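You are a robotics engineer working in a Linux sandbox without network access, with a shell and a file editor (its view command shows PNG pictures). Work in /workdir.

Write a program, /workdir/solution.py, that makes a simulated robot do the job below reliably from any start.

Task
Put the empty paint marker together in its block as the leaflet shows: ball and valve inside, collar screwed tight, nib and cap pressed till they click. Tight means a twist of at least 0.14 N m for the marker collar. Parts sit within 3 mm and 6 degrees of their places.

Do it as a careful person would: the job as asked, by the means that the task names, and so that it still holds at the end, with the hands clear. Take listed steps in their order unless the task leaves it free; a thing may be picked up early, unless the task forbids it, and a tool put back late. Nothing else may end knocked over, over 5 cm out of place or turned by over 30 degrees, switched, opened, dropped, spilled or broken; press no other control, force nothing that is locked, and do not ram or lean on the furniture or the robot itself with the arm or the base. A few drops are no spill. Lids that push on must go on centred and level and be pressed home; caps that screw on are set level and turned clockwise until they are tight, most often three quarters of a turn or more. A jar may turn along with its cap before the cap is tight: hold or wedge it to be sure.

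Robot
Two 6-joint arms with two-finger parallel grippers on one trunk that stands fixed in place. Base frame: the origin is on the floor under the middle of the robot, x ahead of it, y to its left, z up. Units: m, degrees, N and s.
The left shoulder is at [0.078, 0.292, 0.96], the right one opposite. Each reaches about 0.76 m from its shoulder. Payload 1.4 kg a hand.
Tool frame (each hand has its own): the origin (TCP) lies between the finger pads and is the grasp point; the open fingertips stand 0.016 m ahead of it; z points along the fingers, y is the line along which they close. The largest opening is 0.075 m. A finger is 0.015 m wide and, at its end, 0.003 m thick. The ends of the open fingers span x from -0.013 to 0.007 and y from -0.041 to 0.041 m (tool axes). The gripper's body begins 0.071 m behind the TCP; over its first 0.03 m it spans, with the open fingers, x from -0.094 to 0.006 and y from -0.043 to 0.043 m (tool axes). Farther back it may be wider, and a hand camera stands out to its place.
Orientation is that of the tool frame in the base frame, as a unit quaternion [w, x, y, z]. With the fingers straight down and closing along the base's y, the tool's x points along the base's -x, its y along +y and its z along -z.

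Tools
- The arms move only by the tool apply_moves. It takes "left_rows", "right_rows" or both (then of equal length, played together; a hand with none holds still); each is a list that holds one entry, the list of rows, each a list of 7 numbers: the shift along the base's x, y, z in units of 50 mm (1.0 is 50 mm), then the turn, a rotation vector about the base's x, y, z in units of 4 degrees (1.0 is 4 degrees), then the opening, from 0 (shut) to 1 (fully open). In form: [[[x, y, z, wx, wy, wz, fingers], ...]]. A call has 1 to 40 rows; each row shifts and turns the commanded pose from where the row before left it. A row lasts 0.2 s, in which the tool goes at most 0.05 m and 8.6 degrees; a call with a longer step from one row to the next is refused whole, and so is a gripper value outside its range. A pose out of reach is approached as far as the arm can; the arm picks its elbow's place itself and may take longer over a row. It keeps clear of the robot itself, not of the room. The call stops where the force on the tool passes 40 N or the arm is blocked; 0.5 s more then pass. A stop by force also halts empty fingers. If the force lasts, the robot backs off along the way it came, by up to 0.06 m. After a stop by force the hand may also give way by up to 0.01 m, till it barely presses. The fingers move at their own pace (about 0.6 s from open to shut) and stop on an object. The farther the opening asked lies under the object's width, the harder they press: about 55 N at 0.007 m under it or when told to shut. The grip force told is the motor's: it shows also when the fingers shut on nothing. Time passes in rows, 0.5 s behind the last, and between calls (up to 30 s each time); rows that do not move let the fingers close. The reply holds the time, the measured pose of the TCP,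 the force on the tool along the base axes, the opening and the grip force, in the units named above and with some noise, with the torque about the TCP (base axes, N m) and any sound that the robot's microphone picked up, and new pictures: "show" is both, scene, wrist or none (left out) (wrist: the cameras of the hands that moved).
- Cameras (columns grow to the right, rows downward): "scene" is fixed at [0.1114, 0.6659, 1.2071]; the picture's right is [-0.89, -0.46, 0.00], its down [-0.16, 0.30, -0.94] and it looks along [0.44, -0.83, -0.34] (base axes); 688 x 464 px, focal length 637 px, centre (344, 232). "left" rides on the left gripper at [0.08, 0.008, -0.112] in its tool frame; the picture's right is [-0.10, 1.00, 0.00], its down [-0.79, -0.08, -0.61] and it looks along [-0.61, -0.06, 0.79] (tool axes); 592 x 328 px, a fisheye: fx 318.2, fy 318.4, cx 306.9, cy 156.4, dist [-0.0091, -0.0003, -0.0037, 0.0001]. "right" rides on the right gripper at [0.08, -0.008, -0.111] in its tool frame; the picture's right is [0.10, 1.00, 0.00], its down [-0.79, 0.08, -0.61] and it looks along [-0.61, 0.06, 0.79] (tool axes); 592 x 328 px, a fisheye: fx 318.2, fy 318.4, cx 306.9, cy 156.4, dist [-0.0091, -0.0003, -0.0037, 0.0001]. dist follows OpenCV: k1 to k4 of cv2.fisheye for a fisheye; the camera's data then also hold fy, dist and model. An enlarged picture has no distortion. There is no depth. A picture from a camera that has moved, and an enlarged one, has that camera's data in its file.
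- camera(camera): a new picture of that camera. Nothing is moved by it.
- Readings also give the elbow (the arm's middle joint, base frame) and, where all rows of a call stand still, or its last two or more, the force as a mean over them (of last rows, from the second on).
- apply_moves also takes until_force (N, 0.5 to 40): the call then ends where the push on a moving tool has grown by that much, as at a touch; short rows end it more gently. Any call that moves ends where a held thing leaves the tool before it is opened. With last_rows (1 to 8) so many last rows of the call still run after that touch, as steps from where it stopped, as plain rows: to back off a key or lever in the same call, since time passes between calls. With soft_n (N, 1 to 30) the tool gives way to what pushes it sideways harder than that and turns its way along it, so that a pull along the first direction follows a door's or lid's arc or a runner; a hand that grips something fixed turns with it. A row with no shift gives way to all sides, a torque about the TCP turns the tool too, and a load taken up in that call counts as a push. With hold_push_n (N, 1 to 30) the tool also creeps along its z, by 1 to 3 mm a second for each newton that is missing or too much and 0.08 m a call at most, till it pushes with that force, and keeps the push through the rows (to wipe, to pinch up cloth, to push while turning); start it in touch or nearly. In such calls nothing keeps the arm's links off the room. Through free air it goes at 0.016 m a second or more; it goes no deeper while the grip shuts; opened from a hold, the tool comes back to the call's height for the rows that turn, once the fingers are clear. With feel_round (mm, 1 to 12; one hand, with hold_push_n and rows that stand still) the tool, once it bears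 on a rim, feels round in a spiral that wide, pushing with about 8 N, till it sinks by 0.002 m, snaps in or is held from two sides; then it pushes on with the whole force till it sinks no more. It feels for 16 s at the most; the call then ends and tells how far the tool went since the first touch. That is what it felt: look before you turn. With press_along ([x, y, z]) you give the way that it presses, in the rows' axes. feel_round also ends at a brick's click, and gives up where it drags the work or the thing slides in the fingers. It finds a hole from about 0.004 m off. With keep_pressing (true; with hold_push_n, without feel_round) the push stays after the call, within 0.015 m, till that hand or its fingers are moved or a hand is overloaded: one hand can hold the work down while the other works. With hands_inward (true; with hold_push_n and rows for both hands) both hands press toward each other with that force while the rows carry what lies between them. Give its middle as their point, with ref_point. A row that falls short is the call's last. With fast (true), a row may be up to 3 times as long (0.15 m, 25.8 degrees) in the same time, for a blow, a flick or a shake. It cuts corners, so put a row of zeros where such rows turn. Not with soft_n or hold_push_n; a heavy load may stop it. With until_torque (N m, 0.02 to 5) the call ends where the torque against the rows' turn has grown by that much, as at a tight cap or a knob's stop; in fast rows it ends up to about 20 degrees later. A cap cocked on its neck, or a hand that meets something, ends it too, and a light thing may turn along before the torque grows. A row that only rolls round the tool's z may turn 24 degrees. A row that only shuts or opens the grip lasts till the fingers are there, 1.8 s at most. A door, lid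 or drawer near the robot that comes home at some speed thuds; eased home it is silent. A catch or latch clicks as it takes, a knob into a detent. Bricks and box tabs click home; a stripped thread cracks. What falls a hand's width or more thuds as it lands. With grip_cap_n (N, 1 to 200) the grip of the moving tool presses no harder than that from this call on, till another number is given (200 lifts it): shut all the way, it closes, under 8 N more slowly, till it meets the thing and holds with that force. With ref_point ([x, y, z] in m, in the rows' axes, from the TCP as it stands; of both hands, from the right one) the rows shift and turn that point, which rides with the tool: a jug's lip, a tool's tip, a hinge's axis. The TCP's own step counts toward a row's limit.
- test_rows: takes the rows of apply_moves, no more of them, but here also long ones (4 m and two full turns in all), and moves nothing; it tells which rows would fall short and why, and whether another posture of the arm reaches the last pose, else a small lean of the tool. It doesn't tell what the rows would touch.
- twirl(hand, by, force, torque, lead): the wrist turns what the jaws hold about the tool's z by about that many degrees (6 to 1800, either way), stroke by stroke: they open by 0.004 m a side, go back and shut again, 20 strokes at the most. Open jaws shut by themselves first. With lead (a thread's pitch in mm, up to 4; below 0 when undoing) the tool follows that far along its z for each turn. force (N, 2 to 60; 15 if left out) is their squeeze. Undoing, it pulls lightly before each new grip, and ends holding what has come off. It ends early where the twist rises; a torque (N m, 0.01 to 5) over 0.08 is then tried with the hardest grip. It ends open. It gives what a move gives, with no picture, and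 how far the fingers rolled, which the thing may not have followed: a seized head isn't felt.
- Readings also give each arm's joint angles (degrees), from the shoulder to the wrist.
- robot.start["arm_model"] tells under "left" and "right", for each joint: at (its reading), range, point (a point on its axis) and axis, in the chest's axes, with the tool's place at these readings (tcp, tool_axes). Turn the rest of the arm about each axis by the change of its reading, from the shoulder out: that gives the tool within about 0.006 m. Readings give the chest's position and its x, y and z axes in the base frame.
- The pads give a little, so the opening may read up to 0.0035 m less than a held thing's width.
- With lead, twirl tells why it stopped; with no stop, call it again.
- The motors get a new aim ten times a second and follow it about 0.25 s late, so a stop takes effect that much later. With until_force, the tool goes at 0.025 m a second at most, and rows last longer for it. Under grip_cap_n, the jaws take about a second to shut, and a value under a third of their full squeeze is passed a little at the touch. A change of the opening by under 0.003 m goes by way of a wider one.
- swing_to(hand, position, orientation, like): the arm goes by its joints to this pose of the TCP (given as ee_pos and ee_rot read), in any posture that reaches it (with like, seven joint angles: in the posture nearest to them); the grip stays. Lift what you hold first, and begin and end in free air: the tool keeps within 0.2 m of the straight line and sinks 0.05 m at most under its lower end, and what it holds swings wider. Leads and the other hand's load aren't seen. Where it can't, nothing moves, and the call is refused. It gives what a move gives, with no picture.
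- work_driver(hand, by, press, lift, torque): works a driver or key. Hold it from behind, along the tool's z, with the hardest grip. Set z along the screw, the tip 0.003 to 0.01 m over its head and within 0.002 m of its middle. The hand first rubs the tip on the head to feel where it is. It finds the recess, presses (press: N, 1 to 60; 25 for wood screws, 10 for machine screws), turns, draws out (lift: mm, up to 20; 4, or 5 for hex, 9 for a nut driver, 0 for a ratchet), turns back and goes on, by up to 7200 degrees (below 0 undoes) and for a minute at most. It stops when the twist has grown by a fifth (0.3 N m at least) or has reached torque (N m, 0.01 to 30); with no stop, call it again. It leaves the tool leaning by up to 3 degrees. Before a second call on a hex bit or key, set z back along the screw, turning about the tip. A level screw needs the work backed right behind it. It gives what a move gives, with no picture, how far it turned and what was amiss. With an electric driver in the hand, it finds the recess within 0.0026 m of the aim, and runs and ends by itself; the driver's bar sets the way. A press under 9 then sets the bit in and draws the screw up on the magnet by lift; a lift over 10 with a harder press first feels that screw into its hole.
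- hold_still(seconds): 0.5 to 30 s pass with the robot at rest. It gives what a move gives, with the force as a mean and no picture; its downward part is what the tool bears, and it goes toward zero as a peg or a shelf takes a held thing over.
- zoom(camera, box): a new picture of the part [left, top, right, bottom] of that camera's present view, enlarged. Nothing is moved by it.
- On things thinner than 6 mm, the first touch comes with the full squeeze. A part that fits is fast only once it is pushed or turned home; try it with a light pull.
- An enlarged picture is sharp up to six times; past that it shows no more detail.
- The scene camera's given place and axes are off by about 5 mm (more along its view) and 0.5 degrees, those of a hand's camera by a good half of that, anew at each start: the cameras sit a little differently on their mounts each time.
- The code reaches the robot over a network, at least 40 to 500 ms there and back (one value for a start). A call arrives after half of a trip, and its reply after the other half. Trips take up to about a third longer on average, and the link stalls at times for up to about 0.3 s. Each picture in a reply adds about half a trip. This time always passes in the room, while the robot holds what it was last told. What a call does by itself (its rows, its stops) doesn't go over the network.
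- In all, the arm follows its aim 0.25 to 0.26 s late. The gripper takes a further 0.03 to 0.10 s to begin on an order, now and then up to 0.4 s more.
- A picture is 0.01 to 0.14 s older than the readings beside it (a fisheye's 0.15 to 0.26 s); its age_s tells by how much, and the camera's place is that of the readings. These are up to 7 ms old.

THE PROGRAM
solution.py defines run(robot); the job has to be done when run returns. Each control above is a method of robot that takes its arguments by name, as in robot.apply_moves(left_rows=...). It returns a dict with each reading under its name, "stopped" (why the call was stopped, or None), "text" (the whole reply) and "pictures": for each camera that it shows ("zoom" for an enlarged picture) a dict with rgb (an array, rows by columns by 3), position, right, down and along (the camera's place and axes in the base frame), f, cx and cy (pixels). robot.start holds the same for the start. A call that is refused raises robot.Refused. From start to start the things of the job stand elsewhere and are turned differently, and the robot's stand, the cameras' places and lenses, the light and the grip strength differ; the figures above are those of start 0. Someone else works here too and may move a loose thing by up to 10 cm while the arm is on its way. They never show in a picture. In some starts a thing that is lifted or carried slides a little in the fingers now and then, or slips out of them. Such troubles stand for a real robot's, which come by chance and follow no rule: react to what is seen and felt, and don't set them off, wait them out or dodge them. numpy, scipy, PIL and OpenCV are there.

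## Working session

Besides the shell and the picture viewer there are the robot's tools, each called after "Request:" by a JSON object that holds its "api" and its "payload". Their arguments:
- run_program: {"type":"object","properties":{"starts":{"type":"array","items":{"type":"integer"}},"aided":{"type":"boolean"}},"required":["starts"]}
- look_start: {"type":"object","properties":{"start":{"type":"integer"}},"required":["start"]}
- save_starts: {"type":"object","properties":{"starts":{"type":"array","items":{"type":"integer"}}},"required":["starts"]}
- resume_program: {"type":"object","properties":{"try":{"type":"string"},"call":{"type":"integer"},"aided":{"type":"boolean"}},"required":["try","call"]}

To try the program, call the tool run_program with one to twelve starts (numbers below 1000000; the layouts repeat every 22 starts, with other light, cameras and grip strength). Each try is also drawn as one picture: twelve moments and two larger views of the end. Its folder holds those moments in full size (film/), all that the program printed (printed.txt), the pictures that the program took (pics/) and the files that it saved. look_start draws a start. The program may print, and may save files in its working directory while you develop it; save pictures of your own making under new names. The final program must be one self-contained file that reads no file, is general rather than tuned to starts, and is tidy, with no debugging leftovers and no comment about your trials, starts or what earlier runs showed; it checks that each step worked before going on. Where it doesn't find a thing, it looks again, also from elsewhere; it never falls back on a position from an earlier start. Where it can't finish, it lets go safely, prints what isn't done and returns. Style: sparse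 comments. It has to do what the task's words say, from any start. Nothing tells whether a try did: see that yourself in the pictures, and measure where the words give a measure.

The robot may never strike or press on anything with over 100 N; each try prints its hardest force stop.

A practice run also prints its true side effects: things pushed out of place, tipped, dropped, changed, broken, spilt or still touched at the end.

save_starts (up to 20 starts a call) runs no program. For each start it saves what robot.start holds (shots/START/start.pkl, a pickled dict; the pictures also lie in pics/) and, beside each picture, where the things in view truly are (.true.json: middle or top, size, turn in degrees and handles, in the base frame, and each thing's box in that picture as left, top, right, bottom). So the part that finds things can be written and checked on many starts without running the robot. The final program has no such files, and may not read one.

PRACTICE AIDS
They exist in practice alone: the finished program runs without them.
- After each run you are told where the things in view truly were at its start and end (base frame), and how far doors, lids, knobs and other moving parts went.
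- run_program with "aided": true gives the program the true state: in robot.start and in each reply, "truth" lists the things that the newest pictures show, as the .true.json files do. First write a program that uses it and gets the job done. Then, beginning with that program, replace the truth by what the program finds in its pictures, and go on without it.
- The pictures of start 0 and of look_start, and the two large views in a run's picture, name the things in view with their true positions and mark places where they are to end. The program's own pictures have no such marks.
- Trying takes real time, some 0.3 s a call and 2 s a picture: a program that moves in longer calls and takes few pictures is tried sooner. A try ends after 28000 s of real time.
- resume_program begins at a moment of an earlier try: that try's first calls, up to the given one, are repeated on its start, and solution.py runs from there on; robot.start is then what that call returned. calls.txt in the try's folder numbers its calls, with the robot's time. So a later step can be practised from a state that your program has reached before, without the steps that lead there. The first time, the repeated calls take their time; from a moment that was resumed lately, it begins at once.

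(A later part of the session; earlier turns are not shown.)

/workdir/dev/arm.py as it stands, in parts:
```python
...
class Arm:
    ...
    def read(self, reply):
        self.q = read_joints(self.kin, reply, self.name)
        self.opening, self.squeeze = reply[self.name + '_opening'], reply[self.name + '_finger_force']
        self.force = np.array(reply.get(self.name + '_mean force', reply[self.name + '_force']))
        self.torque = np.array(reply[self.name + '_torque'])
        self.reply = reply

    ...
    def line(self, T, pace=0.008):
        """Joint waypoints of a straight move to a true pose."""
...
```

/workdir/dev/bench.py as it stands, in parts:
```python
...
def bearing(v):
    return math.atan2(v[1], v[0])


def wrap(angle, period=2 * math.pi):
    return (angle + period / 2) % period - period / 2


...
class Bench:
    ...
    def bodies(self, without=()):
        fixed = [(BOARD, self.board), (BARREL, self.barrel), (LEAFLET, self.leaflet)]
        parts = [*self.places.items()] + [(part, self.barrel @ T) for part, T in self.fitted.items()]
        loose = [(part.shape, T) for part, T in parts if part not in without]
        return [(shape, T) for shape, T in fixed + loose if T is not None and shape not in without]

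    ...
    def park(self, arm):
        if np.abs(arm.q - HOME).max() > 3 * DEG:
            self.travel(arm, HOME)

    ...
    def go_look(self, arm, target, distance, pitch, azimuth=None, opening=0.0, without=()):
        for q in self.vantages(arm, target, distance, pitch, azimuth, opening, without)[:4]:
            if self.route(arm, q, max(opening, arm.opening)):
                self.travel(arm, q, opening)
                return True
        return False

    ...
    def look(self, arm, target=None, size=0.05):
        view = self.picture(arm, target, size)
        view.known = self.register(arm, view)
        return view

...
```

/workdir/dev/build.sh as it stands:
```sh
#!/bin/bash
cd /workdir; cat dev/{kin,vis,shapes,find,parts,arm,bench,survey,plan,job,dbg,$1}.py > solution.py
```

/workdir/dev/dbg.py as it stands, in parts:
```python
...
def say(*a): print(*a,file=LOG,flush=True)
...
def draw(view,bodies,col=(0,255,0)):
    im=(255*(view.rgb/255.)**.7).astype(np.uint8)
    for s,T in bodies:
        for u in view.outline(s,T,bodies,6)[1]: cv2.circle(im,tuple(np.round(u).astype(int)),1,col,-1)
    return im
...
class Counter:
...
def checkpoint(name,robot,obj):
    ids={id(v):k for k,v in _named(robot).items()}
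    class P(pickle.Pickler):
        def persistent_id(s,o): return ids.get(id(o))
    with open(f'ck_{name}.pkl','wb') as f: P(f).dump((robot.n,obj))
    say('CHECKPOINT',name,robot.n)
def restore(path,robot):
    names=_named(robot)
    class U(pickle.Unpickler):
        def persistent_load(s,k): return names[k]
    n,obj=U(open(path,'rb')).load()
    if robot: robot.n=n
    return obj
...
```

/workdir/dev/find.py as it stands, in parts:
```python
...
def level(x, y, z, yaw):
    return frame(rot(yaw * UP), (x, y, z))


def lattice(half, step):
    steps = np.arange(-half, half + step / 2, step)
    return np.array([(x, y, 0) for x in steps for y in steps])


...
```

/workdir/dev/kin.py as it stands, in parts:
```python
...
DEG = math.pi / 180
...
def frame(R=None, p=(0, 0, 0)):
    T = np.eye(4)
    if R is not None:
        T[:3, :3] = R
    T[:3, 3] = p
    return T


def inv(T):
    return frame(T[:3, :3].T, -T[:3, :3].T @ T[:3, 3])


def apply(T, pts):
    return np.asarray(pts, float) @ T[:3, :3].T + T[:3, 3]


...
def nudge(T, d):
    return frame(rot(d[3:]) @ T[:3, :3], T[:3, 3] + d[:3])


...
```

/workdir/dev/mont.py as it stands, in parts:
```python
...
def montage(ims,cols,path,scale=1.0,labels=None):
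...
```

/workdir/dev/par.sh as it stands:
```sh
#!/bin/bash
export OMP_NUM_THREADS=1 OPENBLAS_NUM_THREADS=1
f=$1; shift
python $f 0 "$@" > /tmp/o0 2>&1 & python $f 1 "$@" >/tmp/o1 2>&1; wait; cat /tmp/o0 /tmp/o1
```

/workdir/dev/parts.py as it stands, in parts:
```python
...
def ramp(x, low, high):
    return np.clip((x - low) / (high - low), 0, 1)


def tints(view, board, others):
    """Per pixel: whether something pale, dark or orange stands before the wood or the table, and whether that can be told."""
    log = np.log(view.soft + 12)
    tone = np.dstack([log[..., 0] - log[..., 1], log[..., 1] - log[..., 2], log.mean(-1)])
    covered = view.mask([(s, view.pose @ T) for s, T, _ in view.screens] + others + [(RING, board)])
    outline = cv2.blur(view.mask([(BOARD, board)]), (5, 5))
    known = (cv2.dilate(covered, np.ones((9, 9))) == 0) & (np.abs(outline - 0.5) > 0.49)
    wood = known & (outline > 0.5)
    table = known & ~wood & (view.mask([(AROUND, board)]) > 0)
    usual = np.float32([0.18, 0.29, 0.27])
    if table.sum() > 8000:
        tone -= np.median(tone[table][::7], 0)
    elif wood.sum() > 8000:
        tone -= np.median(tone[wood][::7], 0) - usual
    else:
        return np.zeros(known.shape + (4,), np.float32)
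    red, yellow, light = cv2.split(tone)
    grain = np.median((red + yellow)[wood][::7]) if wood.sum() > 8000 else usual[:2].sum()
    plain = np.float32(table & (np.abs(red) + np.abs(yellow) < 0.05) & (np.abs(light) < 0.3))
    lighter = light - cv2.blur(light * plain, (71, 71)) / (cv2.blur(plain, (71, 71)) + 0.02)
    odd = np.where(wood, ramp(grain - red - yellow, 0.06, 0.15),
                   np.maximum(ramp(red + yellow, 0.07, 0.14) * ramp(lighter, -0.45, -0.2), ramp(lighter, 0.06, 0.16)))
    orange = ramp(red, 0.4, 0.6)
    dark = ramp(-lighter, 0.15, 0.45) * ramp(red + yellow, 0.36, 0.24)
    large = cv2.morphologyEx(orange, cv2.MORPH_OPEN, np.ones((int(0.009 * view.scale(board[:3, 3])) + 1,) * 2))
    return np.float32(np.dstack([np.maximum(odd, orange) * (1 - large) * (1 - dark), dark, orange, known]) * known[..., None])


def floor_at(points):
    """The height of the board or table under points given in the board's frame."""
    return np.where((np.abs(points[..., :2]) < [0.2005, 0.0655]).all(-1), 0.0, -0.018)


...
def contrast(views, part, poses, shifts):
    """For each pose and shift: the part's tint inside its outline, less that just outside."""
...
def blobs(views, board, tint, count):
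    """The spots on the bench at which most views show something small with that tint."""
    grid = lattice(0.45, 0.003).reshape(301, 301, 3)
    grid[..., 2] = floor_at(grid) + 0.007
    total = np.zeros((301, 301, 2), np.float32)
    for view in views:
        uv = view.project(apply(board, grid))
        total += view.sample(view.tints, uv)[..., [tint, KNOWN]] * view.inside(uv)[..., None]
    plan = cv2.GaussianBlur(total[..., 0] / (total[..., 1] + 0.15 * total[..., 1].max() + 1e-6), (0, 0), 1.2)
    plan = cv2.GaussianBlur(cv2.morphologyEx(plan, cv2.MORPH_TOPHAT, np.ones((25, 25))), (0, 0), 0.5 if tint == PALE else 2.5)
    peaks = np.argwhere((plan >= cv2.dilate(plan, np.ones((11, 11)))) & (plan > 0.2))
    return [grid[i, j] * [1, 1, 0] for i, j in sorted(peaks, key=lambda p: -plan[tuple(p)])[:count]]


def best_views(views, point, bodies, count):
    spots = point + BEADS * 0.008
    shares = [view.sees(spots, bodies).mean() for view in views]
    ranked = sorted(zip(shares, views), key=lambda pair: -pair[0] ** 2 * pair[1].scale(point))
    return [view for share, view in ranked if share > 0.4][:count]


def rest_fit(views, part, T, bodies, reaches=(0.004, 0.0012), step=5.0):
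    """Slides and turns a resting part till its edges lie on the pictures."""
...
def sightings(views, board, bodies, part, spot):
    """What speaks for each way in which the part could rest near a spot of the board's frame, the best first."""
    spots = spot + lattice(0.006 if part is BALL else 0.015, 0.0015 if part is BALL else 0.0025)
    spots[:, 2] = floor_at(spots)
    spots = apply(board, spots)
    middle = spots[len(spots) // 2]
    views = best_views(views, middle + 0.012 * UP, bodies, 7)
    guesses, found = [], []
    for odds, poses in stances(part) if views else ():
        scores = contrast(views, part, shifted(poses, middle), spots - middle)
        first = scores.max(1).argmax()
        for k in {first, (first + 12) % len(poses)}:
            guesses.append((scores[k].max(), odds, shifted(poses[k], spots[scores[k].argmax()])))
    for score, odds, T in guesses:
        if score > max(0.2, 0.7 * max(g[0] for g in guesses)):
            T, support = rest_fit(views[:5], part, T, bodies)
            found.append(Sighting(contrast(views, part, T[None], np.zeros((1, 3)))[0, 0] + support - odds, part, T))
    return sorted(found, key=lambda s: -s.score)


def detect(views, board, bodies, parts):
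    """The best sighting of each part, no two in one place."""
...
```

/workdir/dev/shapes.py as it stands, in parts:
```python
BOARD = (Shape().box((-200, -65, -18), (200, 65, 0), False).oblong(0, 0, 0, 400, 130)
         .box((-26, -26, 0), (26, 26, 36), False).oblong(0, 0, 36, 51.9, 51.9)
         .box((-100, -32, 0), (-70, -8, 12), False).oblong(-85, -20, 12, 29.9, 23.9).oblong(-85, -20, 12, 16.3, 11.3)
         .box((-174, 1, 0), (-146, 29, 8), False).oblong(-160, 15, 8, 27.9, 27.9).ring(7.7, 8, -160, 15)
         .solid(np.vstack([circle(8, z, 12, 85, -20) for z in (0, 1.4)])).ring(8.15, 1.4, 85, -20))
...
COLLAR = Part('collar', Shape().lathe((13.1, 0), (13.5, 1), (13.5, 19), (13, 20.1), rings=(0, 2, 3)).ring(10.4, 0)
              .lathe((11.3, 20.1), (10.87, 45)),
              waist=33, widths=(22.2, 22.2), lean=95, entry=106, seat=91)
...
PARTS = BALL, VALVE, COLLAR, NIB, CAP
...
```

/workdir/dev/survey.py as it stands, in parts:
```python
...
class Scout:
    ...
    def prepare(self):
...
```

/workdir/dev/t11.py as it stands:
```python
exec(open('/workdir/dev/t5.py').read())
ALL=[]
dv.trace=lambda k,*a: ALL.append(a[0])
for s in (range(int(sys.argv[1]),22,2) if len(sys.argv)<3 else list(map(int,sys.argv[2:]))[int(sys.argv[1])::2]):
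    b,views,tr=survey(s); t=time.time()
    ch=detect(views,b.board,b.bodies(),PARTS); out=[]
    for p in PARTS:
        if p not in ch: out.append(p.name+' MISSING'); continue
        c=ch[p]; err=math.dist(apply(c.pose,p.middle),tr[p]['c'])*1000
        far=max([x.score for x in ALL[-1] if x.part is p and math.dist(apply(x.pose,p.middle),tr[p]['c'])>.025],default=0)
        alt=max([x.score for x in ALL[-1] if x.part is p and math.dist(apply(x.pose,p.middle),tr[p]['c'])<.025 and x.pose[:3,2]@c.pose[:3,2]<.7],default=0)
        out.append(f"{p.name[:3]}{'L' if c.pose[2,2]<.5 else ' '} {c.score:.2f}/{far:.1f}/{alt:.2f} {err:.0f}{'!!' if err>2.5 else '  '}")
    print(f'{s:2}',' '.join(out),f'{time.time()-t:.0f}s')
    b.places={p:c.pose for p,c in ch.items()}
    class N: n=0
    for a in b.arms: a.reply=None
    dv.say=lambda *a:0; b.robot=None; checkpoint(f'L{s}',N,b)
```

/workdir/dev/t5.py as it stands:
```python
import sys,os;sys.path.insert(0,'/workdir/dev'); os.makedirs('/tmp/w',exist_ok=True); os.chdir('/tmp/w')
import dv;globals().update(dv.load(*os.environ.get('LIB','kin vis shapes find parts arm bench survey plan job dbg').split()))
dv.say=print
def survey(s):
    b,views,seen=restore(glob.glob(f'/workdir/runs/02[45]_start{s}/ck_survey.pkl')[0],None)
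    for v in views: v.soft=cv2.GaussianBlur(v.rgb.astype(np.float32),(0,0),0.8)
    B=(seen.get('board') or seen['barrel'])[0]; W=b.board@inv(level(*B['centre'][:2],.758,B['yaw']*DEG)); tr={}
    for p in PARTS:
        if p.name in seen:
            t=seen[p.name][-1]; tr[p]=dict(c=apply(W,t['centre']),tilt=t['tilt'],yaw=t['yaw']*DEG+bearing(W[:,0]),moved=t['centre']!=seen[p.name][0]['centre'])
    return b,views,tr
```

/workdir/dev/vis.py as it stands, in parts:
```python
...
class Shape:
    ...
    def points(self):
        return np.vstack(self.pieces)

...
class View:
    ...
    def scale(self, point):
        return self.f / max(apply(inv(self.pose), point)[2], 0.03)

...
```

View /workdir/dev/m1.png

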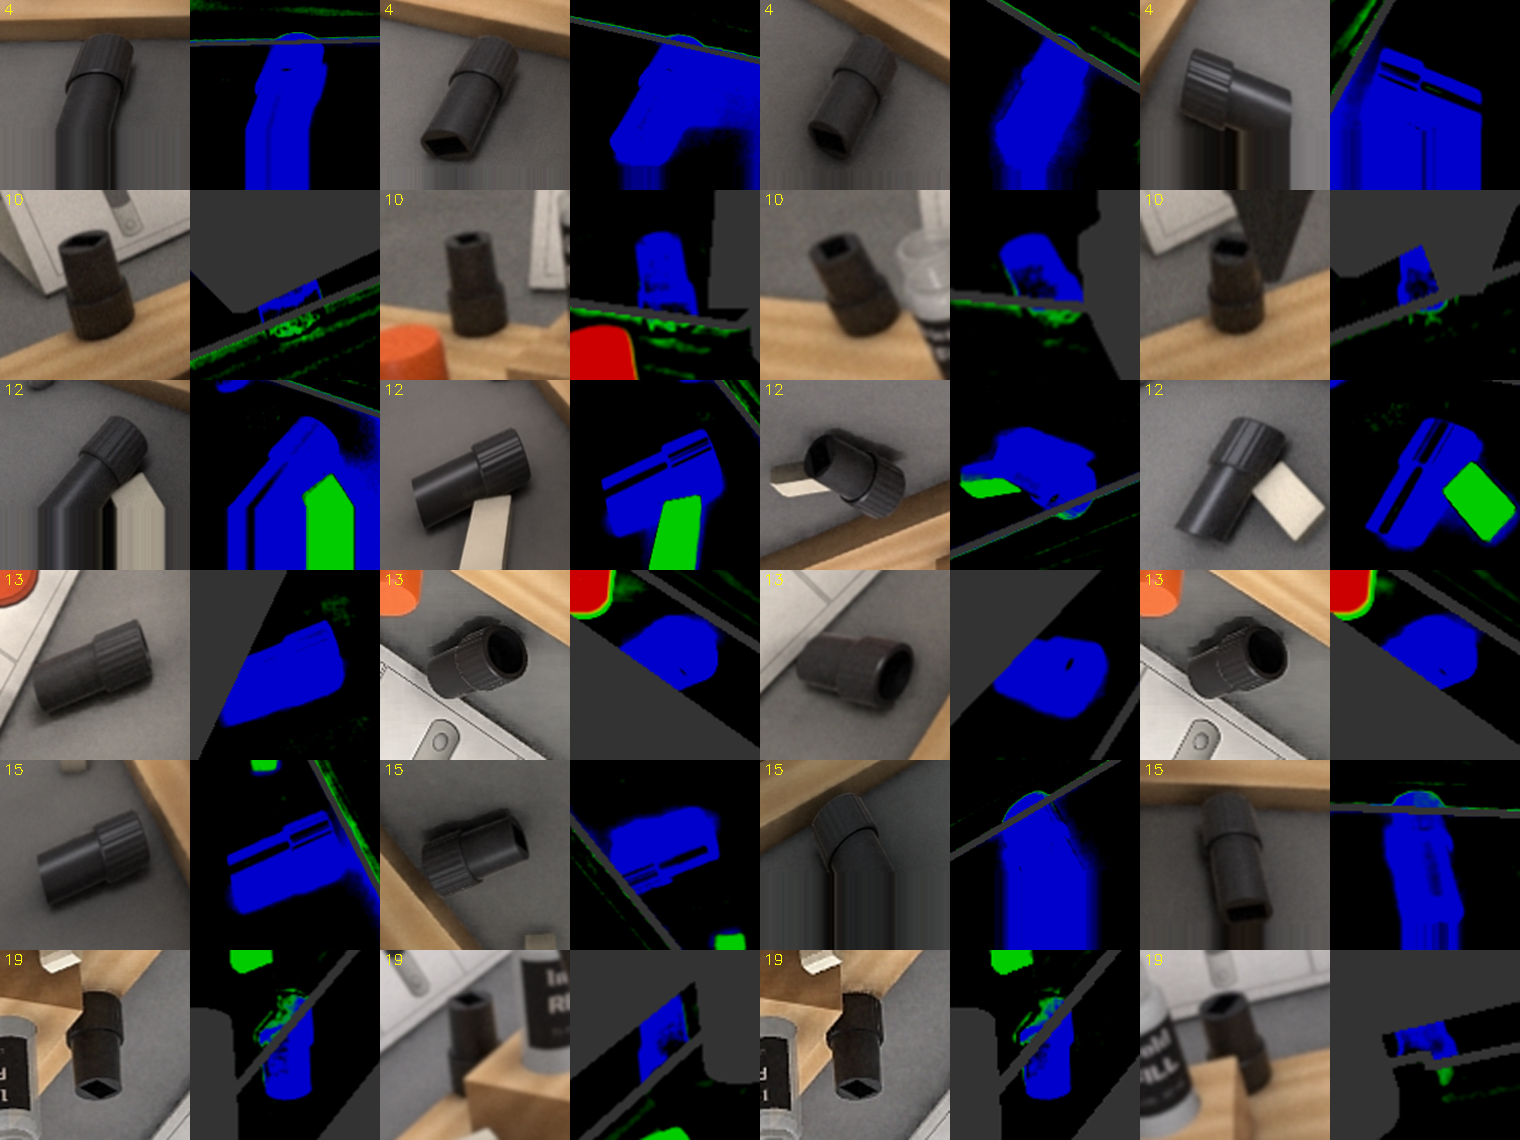

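```bash
cd /workdir && python - <<'E'
s=open('dev/parts.py').read()
s=s.replace("dark = ramp(-lighter, 0.15, 0.45) * ramp(red + yellow, 0.36, 0.24)",
"""sunk = cv2.morphologyEx(light, cv2.MORPH_BLACKHAT, np.ones((int(0.06 * view.scale(board[:3, 3])) | 1,) * 2))
    dark = np.maximum(ramp(np.minimum(sunk, -lighter), 0.2, 0.65) * ramp(red + yellow, 0.3, 0.2), ramp(-light, 0.6, 0.9)) * (1 - orange)""")
s=s.replace("""    wood = known & (outline > 0.5)
""","""    known[[0, -1]] = known[:, [0, -1]] = False
    wood = known & (outline > 0.5)
""")
s=s.replace("""def floor_at(points):""","""def remoteness(points):
    return np.maximum(np.abs(points[..., :2]) - [0.26, 0.14], 0).max(-1)


def floor_at(points):""")
s=s.replace("""    peaks = np.argwhere(""","""    plan /= np.float32(1 + 6 * remoteness(grid))
    peaks = np.argwhere(""")
s=s.replace("""        first = scores.max(1).argmax()
        for k in {first, (first + 12) % len(poses)}:
""","""        first = scores.max(1).argmax()
        for k in {(first + i) % len(poses) for i in (0, 12, *(-1, 1, 11, 13) * (part is COLLAR))}:
""")
s=s.replace("+ support - odds, part, T))","+ support - odds - 2 * remoteness(spot), part, T))")
open('dev/parts.py','w').write(s)
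E
dev/par.sh dev/t11.py | sort -n
```

```text
 0 bal  1.41/1.0/0.00 0   val  1.76/1.2/0.00 1   col  1.62/0.0/1.08 1   nib  1.76/1.4/0.00 0   cap  1.87/0.0/1.69 0   6s
 1 bal  0.94/1.0/0.00 4!! val  1.48/1.2/1.41 1   col  1.75/0.8/1.24 1   nib  1.67/1.4/0.00 0   cap  1.89/0.0/1.63 0   7s
 2 bal  1.30/1.0/0.00 3!! val  1.72/1.3/0.00 1   colL 1.35/0.0/1.19 1   nib  1.84/1.5/1.07 1   cap  1.89/0.6/1.63 0   7s
 3 bal  1.20/1.1/0.00 4!! val  1.75/1.4/0.00 1   col  1.65/0.8/1.13 1   nibL 1.80/1.3/1.77 1   cap  1.83/0.0/1.61 1   7s
 4 bal  1.31/1.0/0.00 1   val  1.63/1.2/0.00 1   colL 1.23/0.0/1.00 1   nib  1.60/1.4/0.00 0   cap  1.79/0.0/1.61 0   7s
 5 bal  1.43/0.8/0.00 2   val  1.48/1.3/0.00 0   colL 1.08/0.9/1.05 13!! nibL 1.57/1.1/1.52 0   capL 1.81/0.0/1.73 2   8s
 6 bal  1.36/1.1/0.00 2   val  1.58/1.1/0.00 1   col  1.72/0.8/1.24 1   nib  1.73/1.2/1.03 1   cap  1.82/0.0/1.58 1   8s
 7 bal  1.42/1.0/0.00 2   val  1.72/1.3/0.00 1   col  1.70/0.6/1.22 1   nib  1.80/1.3/0.00 0   cap  1.86/0.0/1.67 0   8s
 8 bal  1.23/0.8/0.00 3!! val  1.74/1.3/1.28 1   colL 1.07/0.7/1.00 7!! nib  1.79/1.4/0.00 1   cap  1.85/0.5/1.64 1   7s
 9 bal  1.35/1.0/0.00 1   valL 1.36/1.2/1.17 1   colL 1.25/0.8/1.09 1   nib  1.71/1.1/0.00 1   capL 1.86/0.0/1.84 1   8s
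10 bal  1.14/0.8/0.00 2   val  1.70/1.0/1.05 1   col  1.66/0.7/1.21 1   nib  1.56/1.3/0.00 1   cap  1.86/0.0/1.63 1   11s
11 bal  1.24/1.0/0.00 2   val  1.71/1.2/0.00 1   col  1.57/0.0/1.06 1   nib  1.66/1.4/0.00 0   capL 1.89/0.0/1.75 1   6s
12 bal  1.42/0.8/0.00 1   val  1.51/1.1/0.00 1   colL 0.84/0.6/0.81 5!! nibL 1.33/1.2/1.32 1   cap  1.84/0.4/1.66 1   5s
13 bal  1.19/0.9/0.00 1   val  1.66/1.1/0.00 1   colL 0.92/0.6/0.92 15!! nib  1.54/1.4/0.00 1   cap  1.88/0.0/1.69 1   4s
14 bal  1.35/1.1/0.00 1   val  1.70/1.2/0.00 1   col  1.74/0.8/1.30 1   nib  1.78/1.4/0.00 1   cap  1.65/0.0/1.46 0   4s
15 bal  1.37/1.0/0.00 2   val  1.73/1.3/0.00 1   colL 0.83/0.0/0.83 4!! nib  1.77/1.5/0.00 0   capL 1.82/0.0/1.81 1   8s
16 bal  1.41/0.8/0.00 1   valL 1.47/1.3/1.13 1   col  1.72/0.0/1.22 1   nib  1.76/1.3/0.00 0   capL 1.77/0.0/1.73 1   7s
17 bal  1.42/1.1/0.00 2   val  1.75/1.3/0.00 1   col  1.74/0.0/1.22 1   nib  1.78/1.4/0.00 0   cap  1.87/0.0/1.69 1   5s
18 bal  1.17/0.9/0.00 3!! val  1.46/1.2/0.00 1   col  1.58/0.5/1.11 1   nib  1.22/1.3/0.00 6!! cap  1.65/0.0/1.46 1   6s
19 bal  1.19/0.8/0.00 3!! val  1.50/1.1/0.00 1   col  1.65/0.7/1.16 1   nib  1.73/1.1/0.00 0   cap  1.82/0.4/1.60 1   7s
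20 bal  1.39/0.7/0.00 0   val  1.60/1.2/0.00 1   col  1.74/0.8/1.28 1   nib  1.61/1.3/0.00 1   capL 1.83/0.0/1.78 0   6s
21 bal  1.41/0.9/0.00 1   val  1.66/0.9/0.00 1   colL 1.33/0.6/1.18 2   nib  1.25/1.3/0.00 1   capL 1.82/0.0/1.81 1   6s
```

```bash
cd /workdir && cat > dev/t13.py <<'E'
exec(open('/workdir/dev/t5.py').read())
ALL=[]
dv.trace=lambda k,*a: ALL.append(a[0])
rng=np.random.default_rng(0)
for s in [2,4,5,8,9,12,13,15,21][int(sys.argv[1])::2]:
    b,views,tr=survey(s); t=time.time(); p=COLLAR
    c=detect(views,b.board,b.bodies(),[p]); T=max(ALL[-1],key=lambda x:x.score).pose
    vs=best_views(views,apply(T,p.middle),b.bodies(),5); out=[]
    pv=frame(None,p.middle)
    for i in range(40):
        d=np.r_[rng.normal(size=2)*.005,0,0,0,rng.normal()*.25+math.pi*(i%2)]*(i>0)
        T1,sup=rest_fit(vs,p,nudge(T@pv,d)@inv(pv),b.bodies())
        out.append((sup,contrast(vs,p,T1[None],np.zeros((1,3)))[0,0],math.dist(apply(T1,p.middle),tr[p]['c'])*1000))
    out=np.array(out); good=out[:,2]<2.5
    print(s,'first',out[0],'good',good.sum(),out[good][np.argsort(-out[good,0])][:1],'bad',out[~good][np.argsort(-out[~good,0])][:1],time.time()-t)
E
dev/par.sh dev/t13.py | sort -n
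```

```text
2 first [0.7  0.65 0.43] good 30 [[0.7  0.65 0.43]] bad [[0.56 0.6  2.53]] 3.8696060180664062
4 first [0.76 0.48 0.95] good 17 [[0.76 0.48 0.97]] bad [[0.52 0.17 5.71]] 4.73968505859375
5 first [ 0.47  0.58 14.51] good 0 [] bad [[ 0.47  0.58 14.51]] 4.769242286682129
8 first [0.41 0.64 6.3 ] good 6 [[0.49 0.53 0.3 ]] bad [[0.52 0.64 5.22]] 4.0911359786987305
9 first [0.76 0.48 0.7 ] good 14 [[0.77 0.48 0.68]] bad [[0.48 0.32 3.92]] 4.419663190841675
12 first [0.39 0.48 3.91] good 7 [[0.74 0.56 1.08]] bad [[0.45 0.39 3.42]] 5.388838529586792
13 first [ 0.43  0.47 16.13] good 0 [] bad [[ 0.43  0.46 16.11]] 5.654228925704956
15 first [0.49 0.36 4.44] good 13 [[0.76 0.33 0.61]] bad [[0.55 0.29 2.64]] 4.088705778121948
21 first [0.63 0.61 1.47] good 22 [[0.64 0.61 1.49]] bad [[0.47 0.74 5.64]] 5.089723825454712
```

```bash
cd /workdir && python - <<'E'
s=open('dev/parts.py').read()
s=s.replace("for i in (0, 12, *(-1, 1, 11, 13) * (part is COLLAR))}","for i in (0, 12)}")
open('dev/parts.py','w').write(s)
E
cat > dev/e14.py <<'E'
def run(robot):
    robot=Counter(robot); b=Bench(robot); S=Scout(b); views=S.prepare()
    b.places={p:s.pose for p,s in detect(views,b.board,b.bodies(),PARTS).items()}
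    out={}
    for part in list(b.places):
        T=b.places[part]; c=apply(T,part.middle); vs=[]
        arm=min(b.arms,key=lambda a:math.dist(a.kin.point[0],c)); b.park(arm.mate); radial=bearing(c-arm.kin.point[0])
        def shot(pitch,az):
            if b.go_look(arm,c,.2,pitch*DEG,az,without=[part]):
                b.look(arm); v=b.look(arm,c,.048); v.tints=tints(v,b.board,b.bodies([BOARD,*PARTS])); vs.append(v)
        shot(20,radial-.6); shot(45,radial+.6)
        s=sightings(vs,b.board,b.bodies([part]),part,apply(inv(b.board),c)*[1,1,0])
        say(part.name,len(vs),[round(x.score,2) for x in s])
        if s: T=s[0].pose
        if abs(T[2,2])<.5: shot(58,radial+wrap(bearing(T[:3,2])-radial,math.pi))
        for v in vs: del v.soft,v.tints
        out[part]=vs
    b.lenses={k:dict(p,rgb=p['rgb'][:,:,:1]) for k,p in b.lenses.items()}
    checkpoint('close',robot,(b,out,robot.seen))
E
dev/build.sh e14
```

```text
(no output)
```

Request:
{"api": "run_program", "payload": {"starts": [24,25,26,27,30,31,33,34,35,37,38,21], "aided": true}}

```text
start 24: the program ran to its end; ended at 135 s after 88 calls; force stops 0; side effects: none; picture: runs/026_start24/film.png
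truly, at the start (base frame, m): mixing ball middle [0.52, -0.199, 0.763], turned -63.0 degrees; marker valve middle [0.546, 0.131, 0.775], turned -43.0 degrees; marker collar middle [0.674, -0.161, 0.753], turned -87.0 degrees; felt nib middle [0.475, 0.096, 0.757], turned -178.0 degrees; jumbo marker cap middle [0.503, 0.179, 0.782], turned -72.0 degrees
truly, at the end (base frame, m): mixing ball middle [0.52, -0.199, 0.763], turned -63.0 degrees; marker valve middle [0.546, 0.131, 0.775], turned -43.0 degrees; marker collar middle [0.674, -0.161, 0.753], turned -87.0 degrees; felt nib middle [0.475, 0.096, 0.757], turned -178.0 degrees; jumbo marker cap middle [0.503, 0.179, 0.782], turned -72.0 degrees; empty marker barrel middle [0.56, -0.01, 0.81], turned -90.0 degrees; marker filling board middle [0.56, -0.01, 0.767], turned -90.0 degrees; paint marker leaflet middle [0.846, 0.047, 0.873], turned -93.0 degrees

start 25: the program ran to its end; ended at 184 s after 91 calls; force stops 0; side effects: none; picture: runs/026_start25/film.png
truly, at the start (base frame, m): mixing ball middle [0.547, 0.012, 0.763], turned 156.0 degrees; marker valve middle [0.413, 0.103, 0.775], turned -155.0 degrees; marker collar middle [0.52, -0.049, 0.78], turned -79.0 degrees; felt nib middle [0.427, -0.023, 0.747], turned -179.0 degrees; jumbo marker cap middle [0.472, 0.115, 0.782], turned -59.0 degrees; empty marker barrel middle [0.438, 0.071, 0.81], turned -45.0 degrees; marker filling board middle [0.438, 0.071, 0.767], turned -45.0 degrees; paint marker leaflet middle [0.605, 0.197, 0.873], turned -42.0 degrees
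truly, at the end (base frame, m): mixing ball middle [0.547, 0.012, 0.763], turned 156.0 degrees; marker valve middle [0.413, 0.103, 0.775], turned -155.0 degrees; marker collar middle [0.52, -0.049, 0.78], turned -79.0 degrees; felt nib middle [0.427, -0.023, 0.747], turned -179.0 degrees; jumbo marker cap middle [0.472, 0.115, 0.782], turned -59.0 degrees; empty marker barrel middle [0.438, 0.071, 0.81], turned -45.0 degrees; marker filling board middle [0.438, 0.071, 0.767], turned -45.0 degrees; paint marker leaflet middle [0.605, 0.197, 0.873], turned -42.0 degrees

start 26: the program ran to its end; ended at 149 s after 96 calls; force stops 0; side effects: none; picture: runs/026_start26/film.png
truly, at the start (base frame, m): marker valve middle [0.503, 0.086, 0.775], turned -130.0 degrees; marker collar middle [0.454, 0.163, 0.753], turned 98.0 degrees; felt nib middle [0.456, -0.006, 0.757], turned 130.0 degrees; jumbo marker cap middle [0.528, 0.223, 0.782], turned 150.0 degrees; empty marker barrel middle [0.56, 0.09, 0.81], turned -90.0 degrees; marker filling board middle [0.56, 0.09, 0.767], turned -90.0 degrees
truly, at the end (base frame, m): mixing ball middle [0.602, 0.24, 0.763], turned 14.0 degrees; marker valve middle [0.503, 0.086, 0.775], turned -130.0 degrees; marker collar middle [0.454, 0.163, 0.753], turned 98.0 degrees; felt nib middle [0.456, -0.006, 0.757], turned 130.0 degrees; jumbo marker cap middle [0.528, 0.223, 0.782], turned 150.0 degrees; empty marker barrel middle [0.56, 0.09, 0.81], turned -90.0 degrees; marker filling board middle [0.56, 0.09, 0.767], turned -90.0 degrees; paint marker leaflet middle [0.753, 0.228, 0.873], turned -88.0 degrees

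start 27: the program ran to its end; ended at 173 s after 96 calls; force stops 0; side effects: none; picture: runs/026_start27/film.png
truly, at the start (base frame, m): mixing ball middle [0.366, -0.187, 0.763], turned -40.0 degrees; marker valve middle [0.34, -0.057, 0.757], turned -34.0 degrees; marker collar middle [0.496, -0.177, 0.753], turned 29.0 degrees; felt nib middle [0.407, 0.024, 0.745], turned -135.0 degrees; jumbo marker cap middle [0.623, -0.032, 0.753], turned -138.0 degrees; empty marker barrel middle [0.424, -0.085, 0.81], turned -135.0 degrees; marker filling board middle [0.424, -0.085, 0.767], turned -135.0 degrees; paint marker leaflet middle [0.664, -0.201, 0.873], turned -130.0 degrees
truly, at the end (base frame, m): mixing ball middle [0.366, -0.187, 0.763], turned -40.0 degrees; marker valve middle [0.34, -0.057, 0.757], turned -34.0 degrees; marker collar middle [0.496, -0.177, 0.753], turned 29.0 degrees; felt nib middle [0.407, 0.024, 0.745], turned -135.0 degrees; jumbo marker cap middle [0.623, -0.032, 0.753], turned -138.0 degrees; empty marker barrel middle [0.424, -0.085, 0.81], turned -135.0 degrees; marker filling board middle [0.424, -0.085, 0.767], turned -135.0 degrees; paint marker leaflet middle [0.664, -0.201, 0.873], turned -130.0 degrees

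start 30: the program ran to its end; ended at 166 s after 90 calls; force stops 0; side effects: none; picture: runs/026_start30/film.png
truly, at the start (base frame, m): mixing ball middle [0.481, 0.095, 0.763], turned -64.0 degrees; marker valve middle [0.465, 0.044, 0.775], turned -134.0 degrees; marker collar middle [0.663, -0.057, 0.753], turned -117.0 degrees; felt nib middle [0.392, 0.093, 0.775], turned -17.0 degrees; jumbo marker cap middle [0.511, -0.075, 0.782], turned 5.0 degrees; empty marker barrel middle [0.438, 0.071, 0.81], turned -45.0 degrees; marker filling board middle [0.438, 0.071, 0.767], turned -45.0 degrees; paint marker leaflet middle [0.595, 0.27, 0.873], turned -56.0 degrees
truly, at the end (base frame, m): mixing ball middle [0.481, 0.095, 0.763], turned -64.0 degrees; marker valve middle [0.465, 0.044, 0.775], turned -134.0 degrees; marker collar middle [0.663, -0.057, 0.753], turned -117.0 degrees; felt nib middle [0.392, 0.093, 0.775], turned -17.0 degrees; jumbo marker cap middle [0.511, -0.075, 0.782], turned 5.0 degrees; empty marker barrel middle [0.438, 0.071, 0.81], turned -45.0 degrees; marker filling board middle [0.438, 0.071, 0.767], turned -45.0 degrees; paint marker leaflet middle [0.595, 0.27, 0.873], turned -56.0 degrees

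start 31: the program ran to its end; ended at 194 s after 95 calls; force stops 0; side effects: none; picture: runs/026_start31/film.png
truly, at the start (base frame, m): mixing ball middle [0.575, -0.012, 0.763], turned -111.0 degrees; marker valve middle [0.485, -0.148, 0.748], turned -161.0 degrees; marker collar middle [0.426, 0.084, 0.753], turned -126.0 degrees; felt nib middle [0.355, -0.02, 0.757], turned 90.0 degrees; jumbo marker cap middle [0.231, -0.113, 0.754], turned 40.0 degrees; empty marker barrel middle [0.424, -0.085, 0.81], turned -135.0 degrees; marker filling board middle [0.424, -0.085, 0.767], turned -135.0 degrees; paint marker leaflet middle [0.572, -0.354, 0.873], turned -132.0 degrees
truly, at the end (base frame, m): mixing ball middle [0.575, -0.012, 0.763], turned -111.0 degrees; marker valve middle [0.485, -0.148, 0.748], turned -161.0 degrees; marker collar middle [0.426, 0.084, 0.753], turned -126.0 degrees; felt nib middle [0.355, -0.02, 0.757], turned 90.0 degrees; jumbo marker cap middle [0.231, -0.113, 0.754], turned 40.0 degrees; empty marker barrel middle [0.424, -0.085, 0.81], turned -135.0 degrees; marker filling board middle [0.424, -0.085, 0.767], turned -135.0 degrees; paint marker leaflet middle [0.572, -0.354, 0.873], turned -132.0 degrees

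start 33: the program ran to its end; ended at 134 s after 87 calls; force stops 0; side effects: none; picture: runs/026_start33/film.png
truly, at the start (base frame, m): mixing ball middle [0.565, 0.003, 0.763], turned -163.0 degrees; marker valve middle [0.574, 0.288, 0.775], turned -111.0 degrees; marker collar middle [0.497, 0.137, 0.78], turned -102.0 degrees; felt nib middle [0.418, 0.189, 0.757], turned -74.0 degrees; jumbo marker cap middle [0.398, 0.128, 0.753], turned 91.0 degrees; empty marker barrel middle [0.51, 0.09, 0.81], turned -90.0 degrees; marker filling board middle [0.51, 0.09, 0.767], turned -90.0 degrees
truly, at the end (base frame, m): mixing ball middle [0.565, 0.003, 0.763], turned -163.0 degrees; marker valve middle [0.574, 0.288, 0.775], turned -111.0 degrees; marker collar middle [0.497, 0.137, 0.78], turned -102.0 degrees; felt nib middle [0.418, 0.189, 0.757], turned -74.0 degrees; jumbo marker cap middle [0.398, 0.128, 0.753], turned 91.0 degrees; empty marker barrel middle [0.51, 0.09, 0.81], turned -90.0 degrees; marker filling board middle [0.51, 0.09, 0.767], turned -90.0 degrees; paint marker leaflet middle [0.761, 0.124, 0.873], turned -80.0 degrees

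start 34: the program ran to its end; ended at 181 s after 100 calls; force stops 0; side effects: none; picture: runs/026_start34/film.png
truly, at the start (base frame, m): mixing ball middle [0.503, 0.025, 0.763], turned -13.0 degrees; marker valve middle [0.443, 0.045, 0.757], turned 122.0 degrees; marker collar middle [0.348, 0.009, 0.753], turned 58.0 degrees; felt nib middle [0.325, -0.01, 0.745], turned 110.0 degrees; jumbo marker cap middle [0.414, -0.142, 0.782], turned -153.0 degrees; empty marker barrel middle [0.424, -0.085, 0.81], turned -135.0 degrees; marker filling board middle [0.424, -0.085, 0.767], turned -135.0 degrees; paint marker leaflet middle [0.628, -0.257, 0.873], turned -133.0 degrees
truly, at the end (base frame, m): mixing ball middle [0.503, 0.025, 0.763], turned -13.0 degrees; marker valve middle [0.443, 0.045, 0.757], turned 122.0 degrees; marker collar middle [0.348, 0.009, 0.753], turned 58.0 degrees; felt nib middle [0.325, -0.01, 0.745], turned 110.0 degrees; jumbo marker cap middle [0.414, -0.142, 0.782], turned -153.0 degrees; empty marker barrel middle [0.424, -0.085, 0.81], turned -135.0 degrees; marker filling board middle [0.424, -0.085, 0.767], turned -135.0 degrees; paint marker leaflet middle [0.628, -0.257, 0.873], turned -133.0 degrees

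start 35: the program ran to its end; ended at 145 s after 89 calls; force stops 0; side effects: none; picture: runs/026_start35/film.png
truly, at the start (base frame, m): mixing ball middle [0.404, 0.17, 0.763], turned 9.0 degrees; marker valve middle [0.511, -0.023, 0.775], turned -43.0 degrees; marker collar middle [0.529, 0.148, 0.753], turned 140.0 degrees; felt nib middle [0.304, 0.037, 0.757], turned -117.0 degrees; jumbo marker cap middle [0.56, 0.011, 0.782], turned -158.0 degrees; empty marker barrel middle [0.438, 0.071, 0.81], turned -45.0 degrees; marker filling board middle [0.438, 0.071, 0.767], turned -45.0 degrees; paint marker leaflet middle [0.58, 0.296, 0.873], turned -51.0 degrees
truly, at the end (base frame, m): mixing ball middle [0.404, 0.17, 0.763], turned 9.0 degrees; marker valve middle [0.511, -0.023, 0.775], turned -43.0 degrees; marker collar middle [0.529, 0.148, 0.753], turned 140.0 degrees; felt nib middle [0.304, 0.037, 0.757], turned -117.0 degrees; jumbo marker cap middle [0.56, 0.011, 0.782], turned -158.0 degrees; empty marker barrel middle [0.438, 0.071, 0.81], turned -45.0 degrees; marker filling board middle [0.438, 0.071, 0.767], turned -45.0 degrees; paint marker leaflet middle [0.58, 0.296, 0.873], turned -51.0 degrees

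start 37: the program ran to its end; ended at 145 s after 82 calls; force stops 0; side effects: none; picture: runs/026_start37/film.png
truly, at the start (base frame, m): marker valve middle [0.579, 0.135, 0.775], turned -46.0 degrees; marker collar middle [0.459, -0.088, 0.753], turned 89.0 degrees; felt nib middle [0.465, 0.001, 0.757], turned -19.0 degrees; jumbo marker cap middle [0.524, -0.301, 0.753], turned -173.0 degrees; empty marker barrel middle [0.56, -0.06, 0.81], turned -90.0 degrees; marker filling board middle [0.56, -0.06, 0.767], turned -90.0 degrees
truly, at the end (base frame, m): mixing ball middle [0.547, 0.092, 0.763], turned -6.0 degrees; marker valve middle [0.579, 0.135, 0.775], turned -46.0 degrees; marker collar middle [0.459, -0.088, 0.753], turned 89.0 degrees; felt nib middle [0.465, 0.001, 0.757], turned -19.0 degrees; jumbo marker cap middle [0.524, -0.301, 0.753], turned -173.0 degrees; empty marker barrel middle [0.56, -0.06, 0.81], turned -90.0 degrees; marker filling board middle [0.56, -0.06, 0.767], turned -90.0 degrees; paint marker leaflet middle [0.821, -0.067, 0.873], turned -91.0 degrees

start 38: the program ran to its end; ended at 163 s after 93 calls; force stops 0; side effects: none; picture: runs/026_start38/film.png
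truly, at the start (base frame, m): mixing ball middle [0.525, 0.108, 0.763], turned -113.0 degrees; marker valve middle [0.475, 0.222, 0.748], turned -167.0 degrees; marker collar middle [0.456, -0.051, 0.78], turned -29.0 degrees; felt nib middle [0.482, 0.044, 0.775], turned -90.0 degrees; jumbo marker cap middle [0.506, -0.236, 0.754], turned -11.0 degrees; empty marker barrel middle [0.51, -0.01, 0.81], turned -90.0 degrees; marker filling board middle [0.51, -0.01, 0.767], turned -90.0 degrees; paint marker leaflet middle [0.703, 0.102, 0.873], turned -86.0 degrees
truly, at the end (base frame, m): mixing ball middle [0.525, 0.108, 0.763], turned -113.0 degrees; marker valve middle [0.475, 0.222, 0.748], turned -167.0 degrees; marker collar middle [0.479, -0.072, 0.78], turned -30.0 degrees; felt nib middle [0.482, 0.044, 0.775], turned -90.0 degrees; jumbo marker cap middle [0.506, -0.236, 0.754], turned -11.0 degrees; empty marker barrel middle [0.51, -0.01, 0.81], turned -90.0 degrees; marker filling board middle [0.51, -0.01, 0.767], turned -90.0 degrees; paint marker leaflet middle [0.703, 0.102, 0.873], turned -86.0 degrees

start 21: the program ran to its end; ended at 166 s after 100 calls; force stops 0; side effects: none; picture: runs/026_start21/film.png
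truly, at the start (base frame, m): mixing ball middle [0.419, 0.172, 0.763], turned 164.0 degrees; marker valve middle [0.513, -0.071, 0.775], turned -15.0 degrees; marker collar middle [0.628, 0.017, 0.753], turned 135.0 degrees; felt nib middle [0.436, -0.091, 0.757], turned 59.0 degrees; jumbo marker cap middle [0.422, -0.057, 0.753], turned 139.0 degrees; empty marker barrel middle [0.438, 0.071, 0.81], turned -45.0 degrees; marker filling board middle [0.438, 0.071, 0.767], turned -45.0 degrees; paint marker leaflet middle [0.634, 0.17, 0.873], turned -41.0 degrees
truly, at the end (base frame, m): mixing ball middle [0.419, 0.172, 0.763], turned 164.0 degrees; marker valve middle [0.513, -0.071, 0.775], turned -15.0 degrees; marker collar middle [0.628, 0.017, 0.753], turned 135.0 degrees; felt nib middle [0.436, -0.091, 0.757], turned 59.0 degrees; jumbo marker cap middle [0.422, -0.057, 0.753], turned 139.0 degrees; empty marker barrel middle [0.438, 0.071, 0.81], turned -45.0 degrees; marker filling board middle [0.438, 0.071, 0.767], turned -45.0 degrees; paint marker leaflet middle [0.634, 0.17, 0.873], turned -41.0 degrees
```

```bash
cd /workdir && cat >> dev/t5.py <<'E'
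def close(s):
    b,out,seen=restore(glob.glob(f'/workdir/runs/026_start{s}/ck_close.pkl')[0],None)
    for v in sum(out.values(),[]): v.soft=cv2.GaussianBlur(v.rgb.astype(np.float32),(0,0),0.8); v.tints=tints(v,b.board,b.bodies([BOARD,*PARTS]))
    B=(seen.get('board') or seen['barrel'])[0]; W=b.board@inv(level(*B['centre'][:2],.758,B['yaw']*DEG)); tr={}
    for p in PARTS:
        if p.name in seen:
            t=seen[p.name][-1]; tr[p]=dict(c=apply(W,t['centre']),tilt=t['tilt'],yaw=t['yaw']*DEG+bearing(W[:,0]),raw=t)
    return b,out,tr
E
cat > dev/t14.py <<'E'
exec(open('/workdir/dev/t5.py').read())
dv.trace=lambda *a:0
ims=[];lab=[]
for s in [24,25,26,27,30,31,33,34,35,37,38,21][int(sys.argv[1])::2]:
    b,out,tr=close(s); line=[]
    for p,vs in out.items():
        t=time.time(); c=apply(b.places[p],p.middle); bodies=b.bodies([p])
        ss=sightings(vs,b.board,bodies,p,apply(inv(b.board),c)*[1,1,0])
        if not ss: line.append(f'{p.name} none {len(vs)}'); continue
        T=ss[0].pose; txt=f'{p.name[:3]}{len(vs)} {ss[0].score:.2f}'
        if abs(T[2,2])<.5:
            pv=frame(None,p.middle); res=[]
            for flip in (0,180):
                r=[rest_fit(vs,p,nudge(T@pv,np.r_[d,0,0,(flip+y)*DEG])@inv(pv),bodies) for d in lattice(.005,.005) for y in (-15,0,15)]
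                res.append(max(r,key=lambda x:x[1]))
            res.sort(key=lambda x:-x[1]); T=res[0][0]; txt+=f' L {res[0][1]:.2f}/{res[1][1]:.2f}'
            for v in vs[::2]: ims.append(cv2.resize(draw(v,[(p.shape,T)]),(266,266),interpolation=cv2.INTER_AREA)[::-1,::-1]); lab.append(f'{s} {res[0][1]:.2f}/{res[1][1]:.2f}')
        line.append(txt+f' e{math.dist(apply(T,p.middle),tr[p]["c"])*1000:.1f}')
    print(s,' | '.join(line))
montage(ims,6,f'/workdir/dev/m{int(sys.argv[1])+1}.png',1,lab)
E
rm -f dev/m[12].png; dev/par.sh dev/t14.py
```

```text
24 cap2 1.69 e0.4 | nib2 1.76 e0.8 | val2 1.71 e0.7 | col3 0.87 L 0.32/0.28 e24.4 | bal2 1.61 e1.0
26 cap2 1.71 e0.4 | nib2 1.75 e0.9 | val2 1.78 e1.0 | bal2 1.48 e0.7 | col3 0.80 L 0.64/0.34 e1.2
30 cap2 1.73 e1.1 | val2 1.46 e0.9 | nib2 1.76 e1.1 | col3 1.27 L 0.81/0.38 e0.9 | bal2 1.44 e0.8
33 cap3 1.63 L 0.67/0.51 e1.5 | val2 1.74 e1.1 | nib2 1.74 e0.6 | col2 1.48 e0.8 | bal2 1.43 e0.8
35 cap2 1.76 e0.9 | val2 1.58 e1.5 | nib2 1.65 e1.1 | bal2 1.44 e0.8 | col3 1.11 L 0.78/0.36 e0.4
38 nib2 1.75 e0.3 | cap3 1.75 L 0.79/0.51 e0.5 | val3 1.40 L 0.67/0.27 e1.1 | bal2 1.45 e0.6 | col2 1.42 e1.1
25 cap2 1.72 e1.3 | nib3 1.63 L 0.74/0.64 e1.2 | val2 1.69 e1.2 | col2 1.67 e1.4 | bal2 1.25 e1.1
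27 cap3 1.63 L 0.67/0.60 e1.4 | nib3 1.70 L 0.77/0.62 e1.2 | bal2 1.41 e1.2 | val2 1.44 e1.1 | col3 0.66 L 0.21/0.20 e16.3
31 cap3 1.68 L 0.71/0.64 e1.1 | nib2 1.73 e0.7 | col3 1.20 L 0.67/0.36 e1.0 | bal2 1.53 e0.6 | val3 1.31 L 0.62/0.36 e1.2
34 cap2 1.74 e1.1 | bal2 1.38 e0.6 | val2 1.50 e0.7 | nib3 1.65 L 0.71/0.57 e1.7 | col3 0.69 L 0.77/0.35 e1.1
37 cap3 1.61 L 0.64/0.53 e1.3 | nib2 1.66 e1.0 | val2 1.72 e0.9 | bal2 1.47 e0.8
21 cap3 1.56 L 0.59/0.38 e0.9 | val2 1.73 e1.4 | bal2 1.31 e1.0 | col3 0.74 L 0.25/0.25 e13.4 | nib2 1.50 e1.0
```

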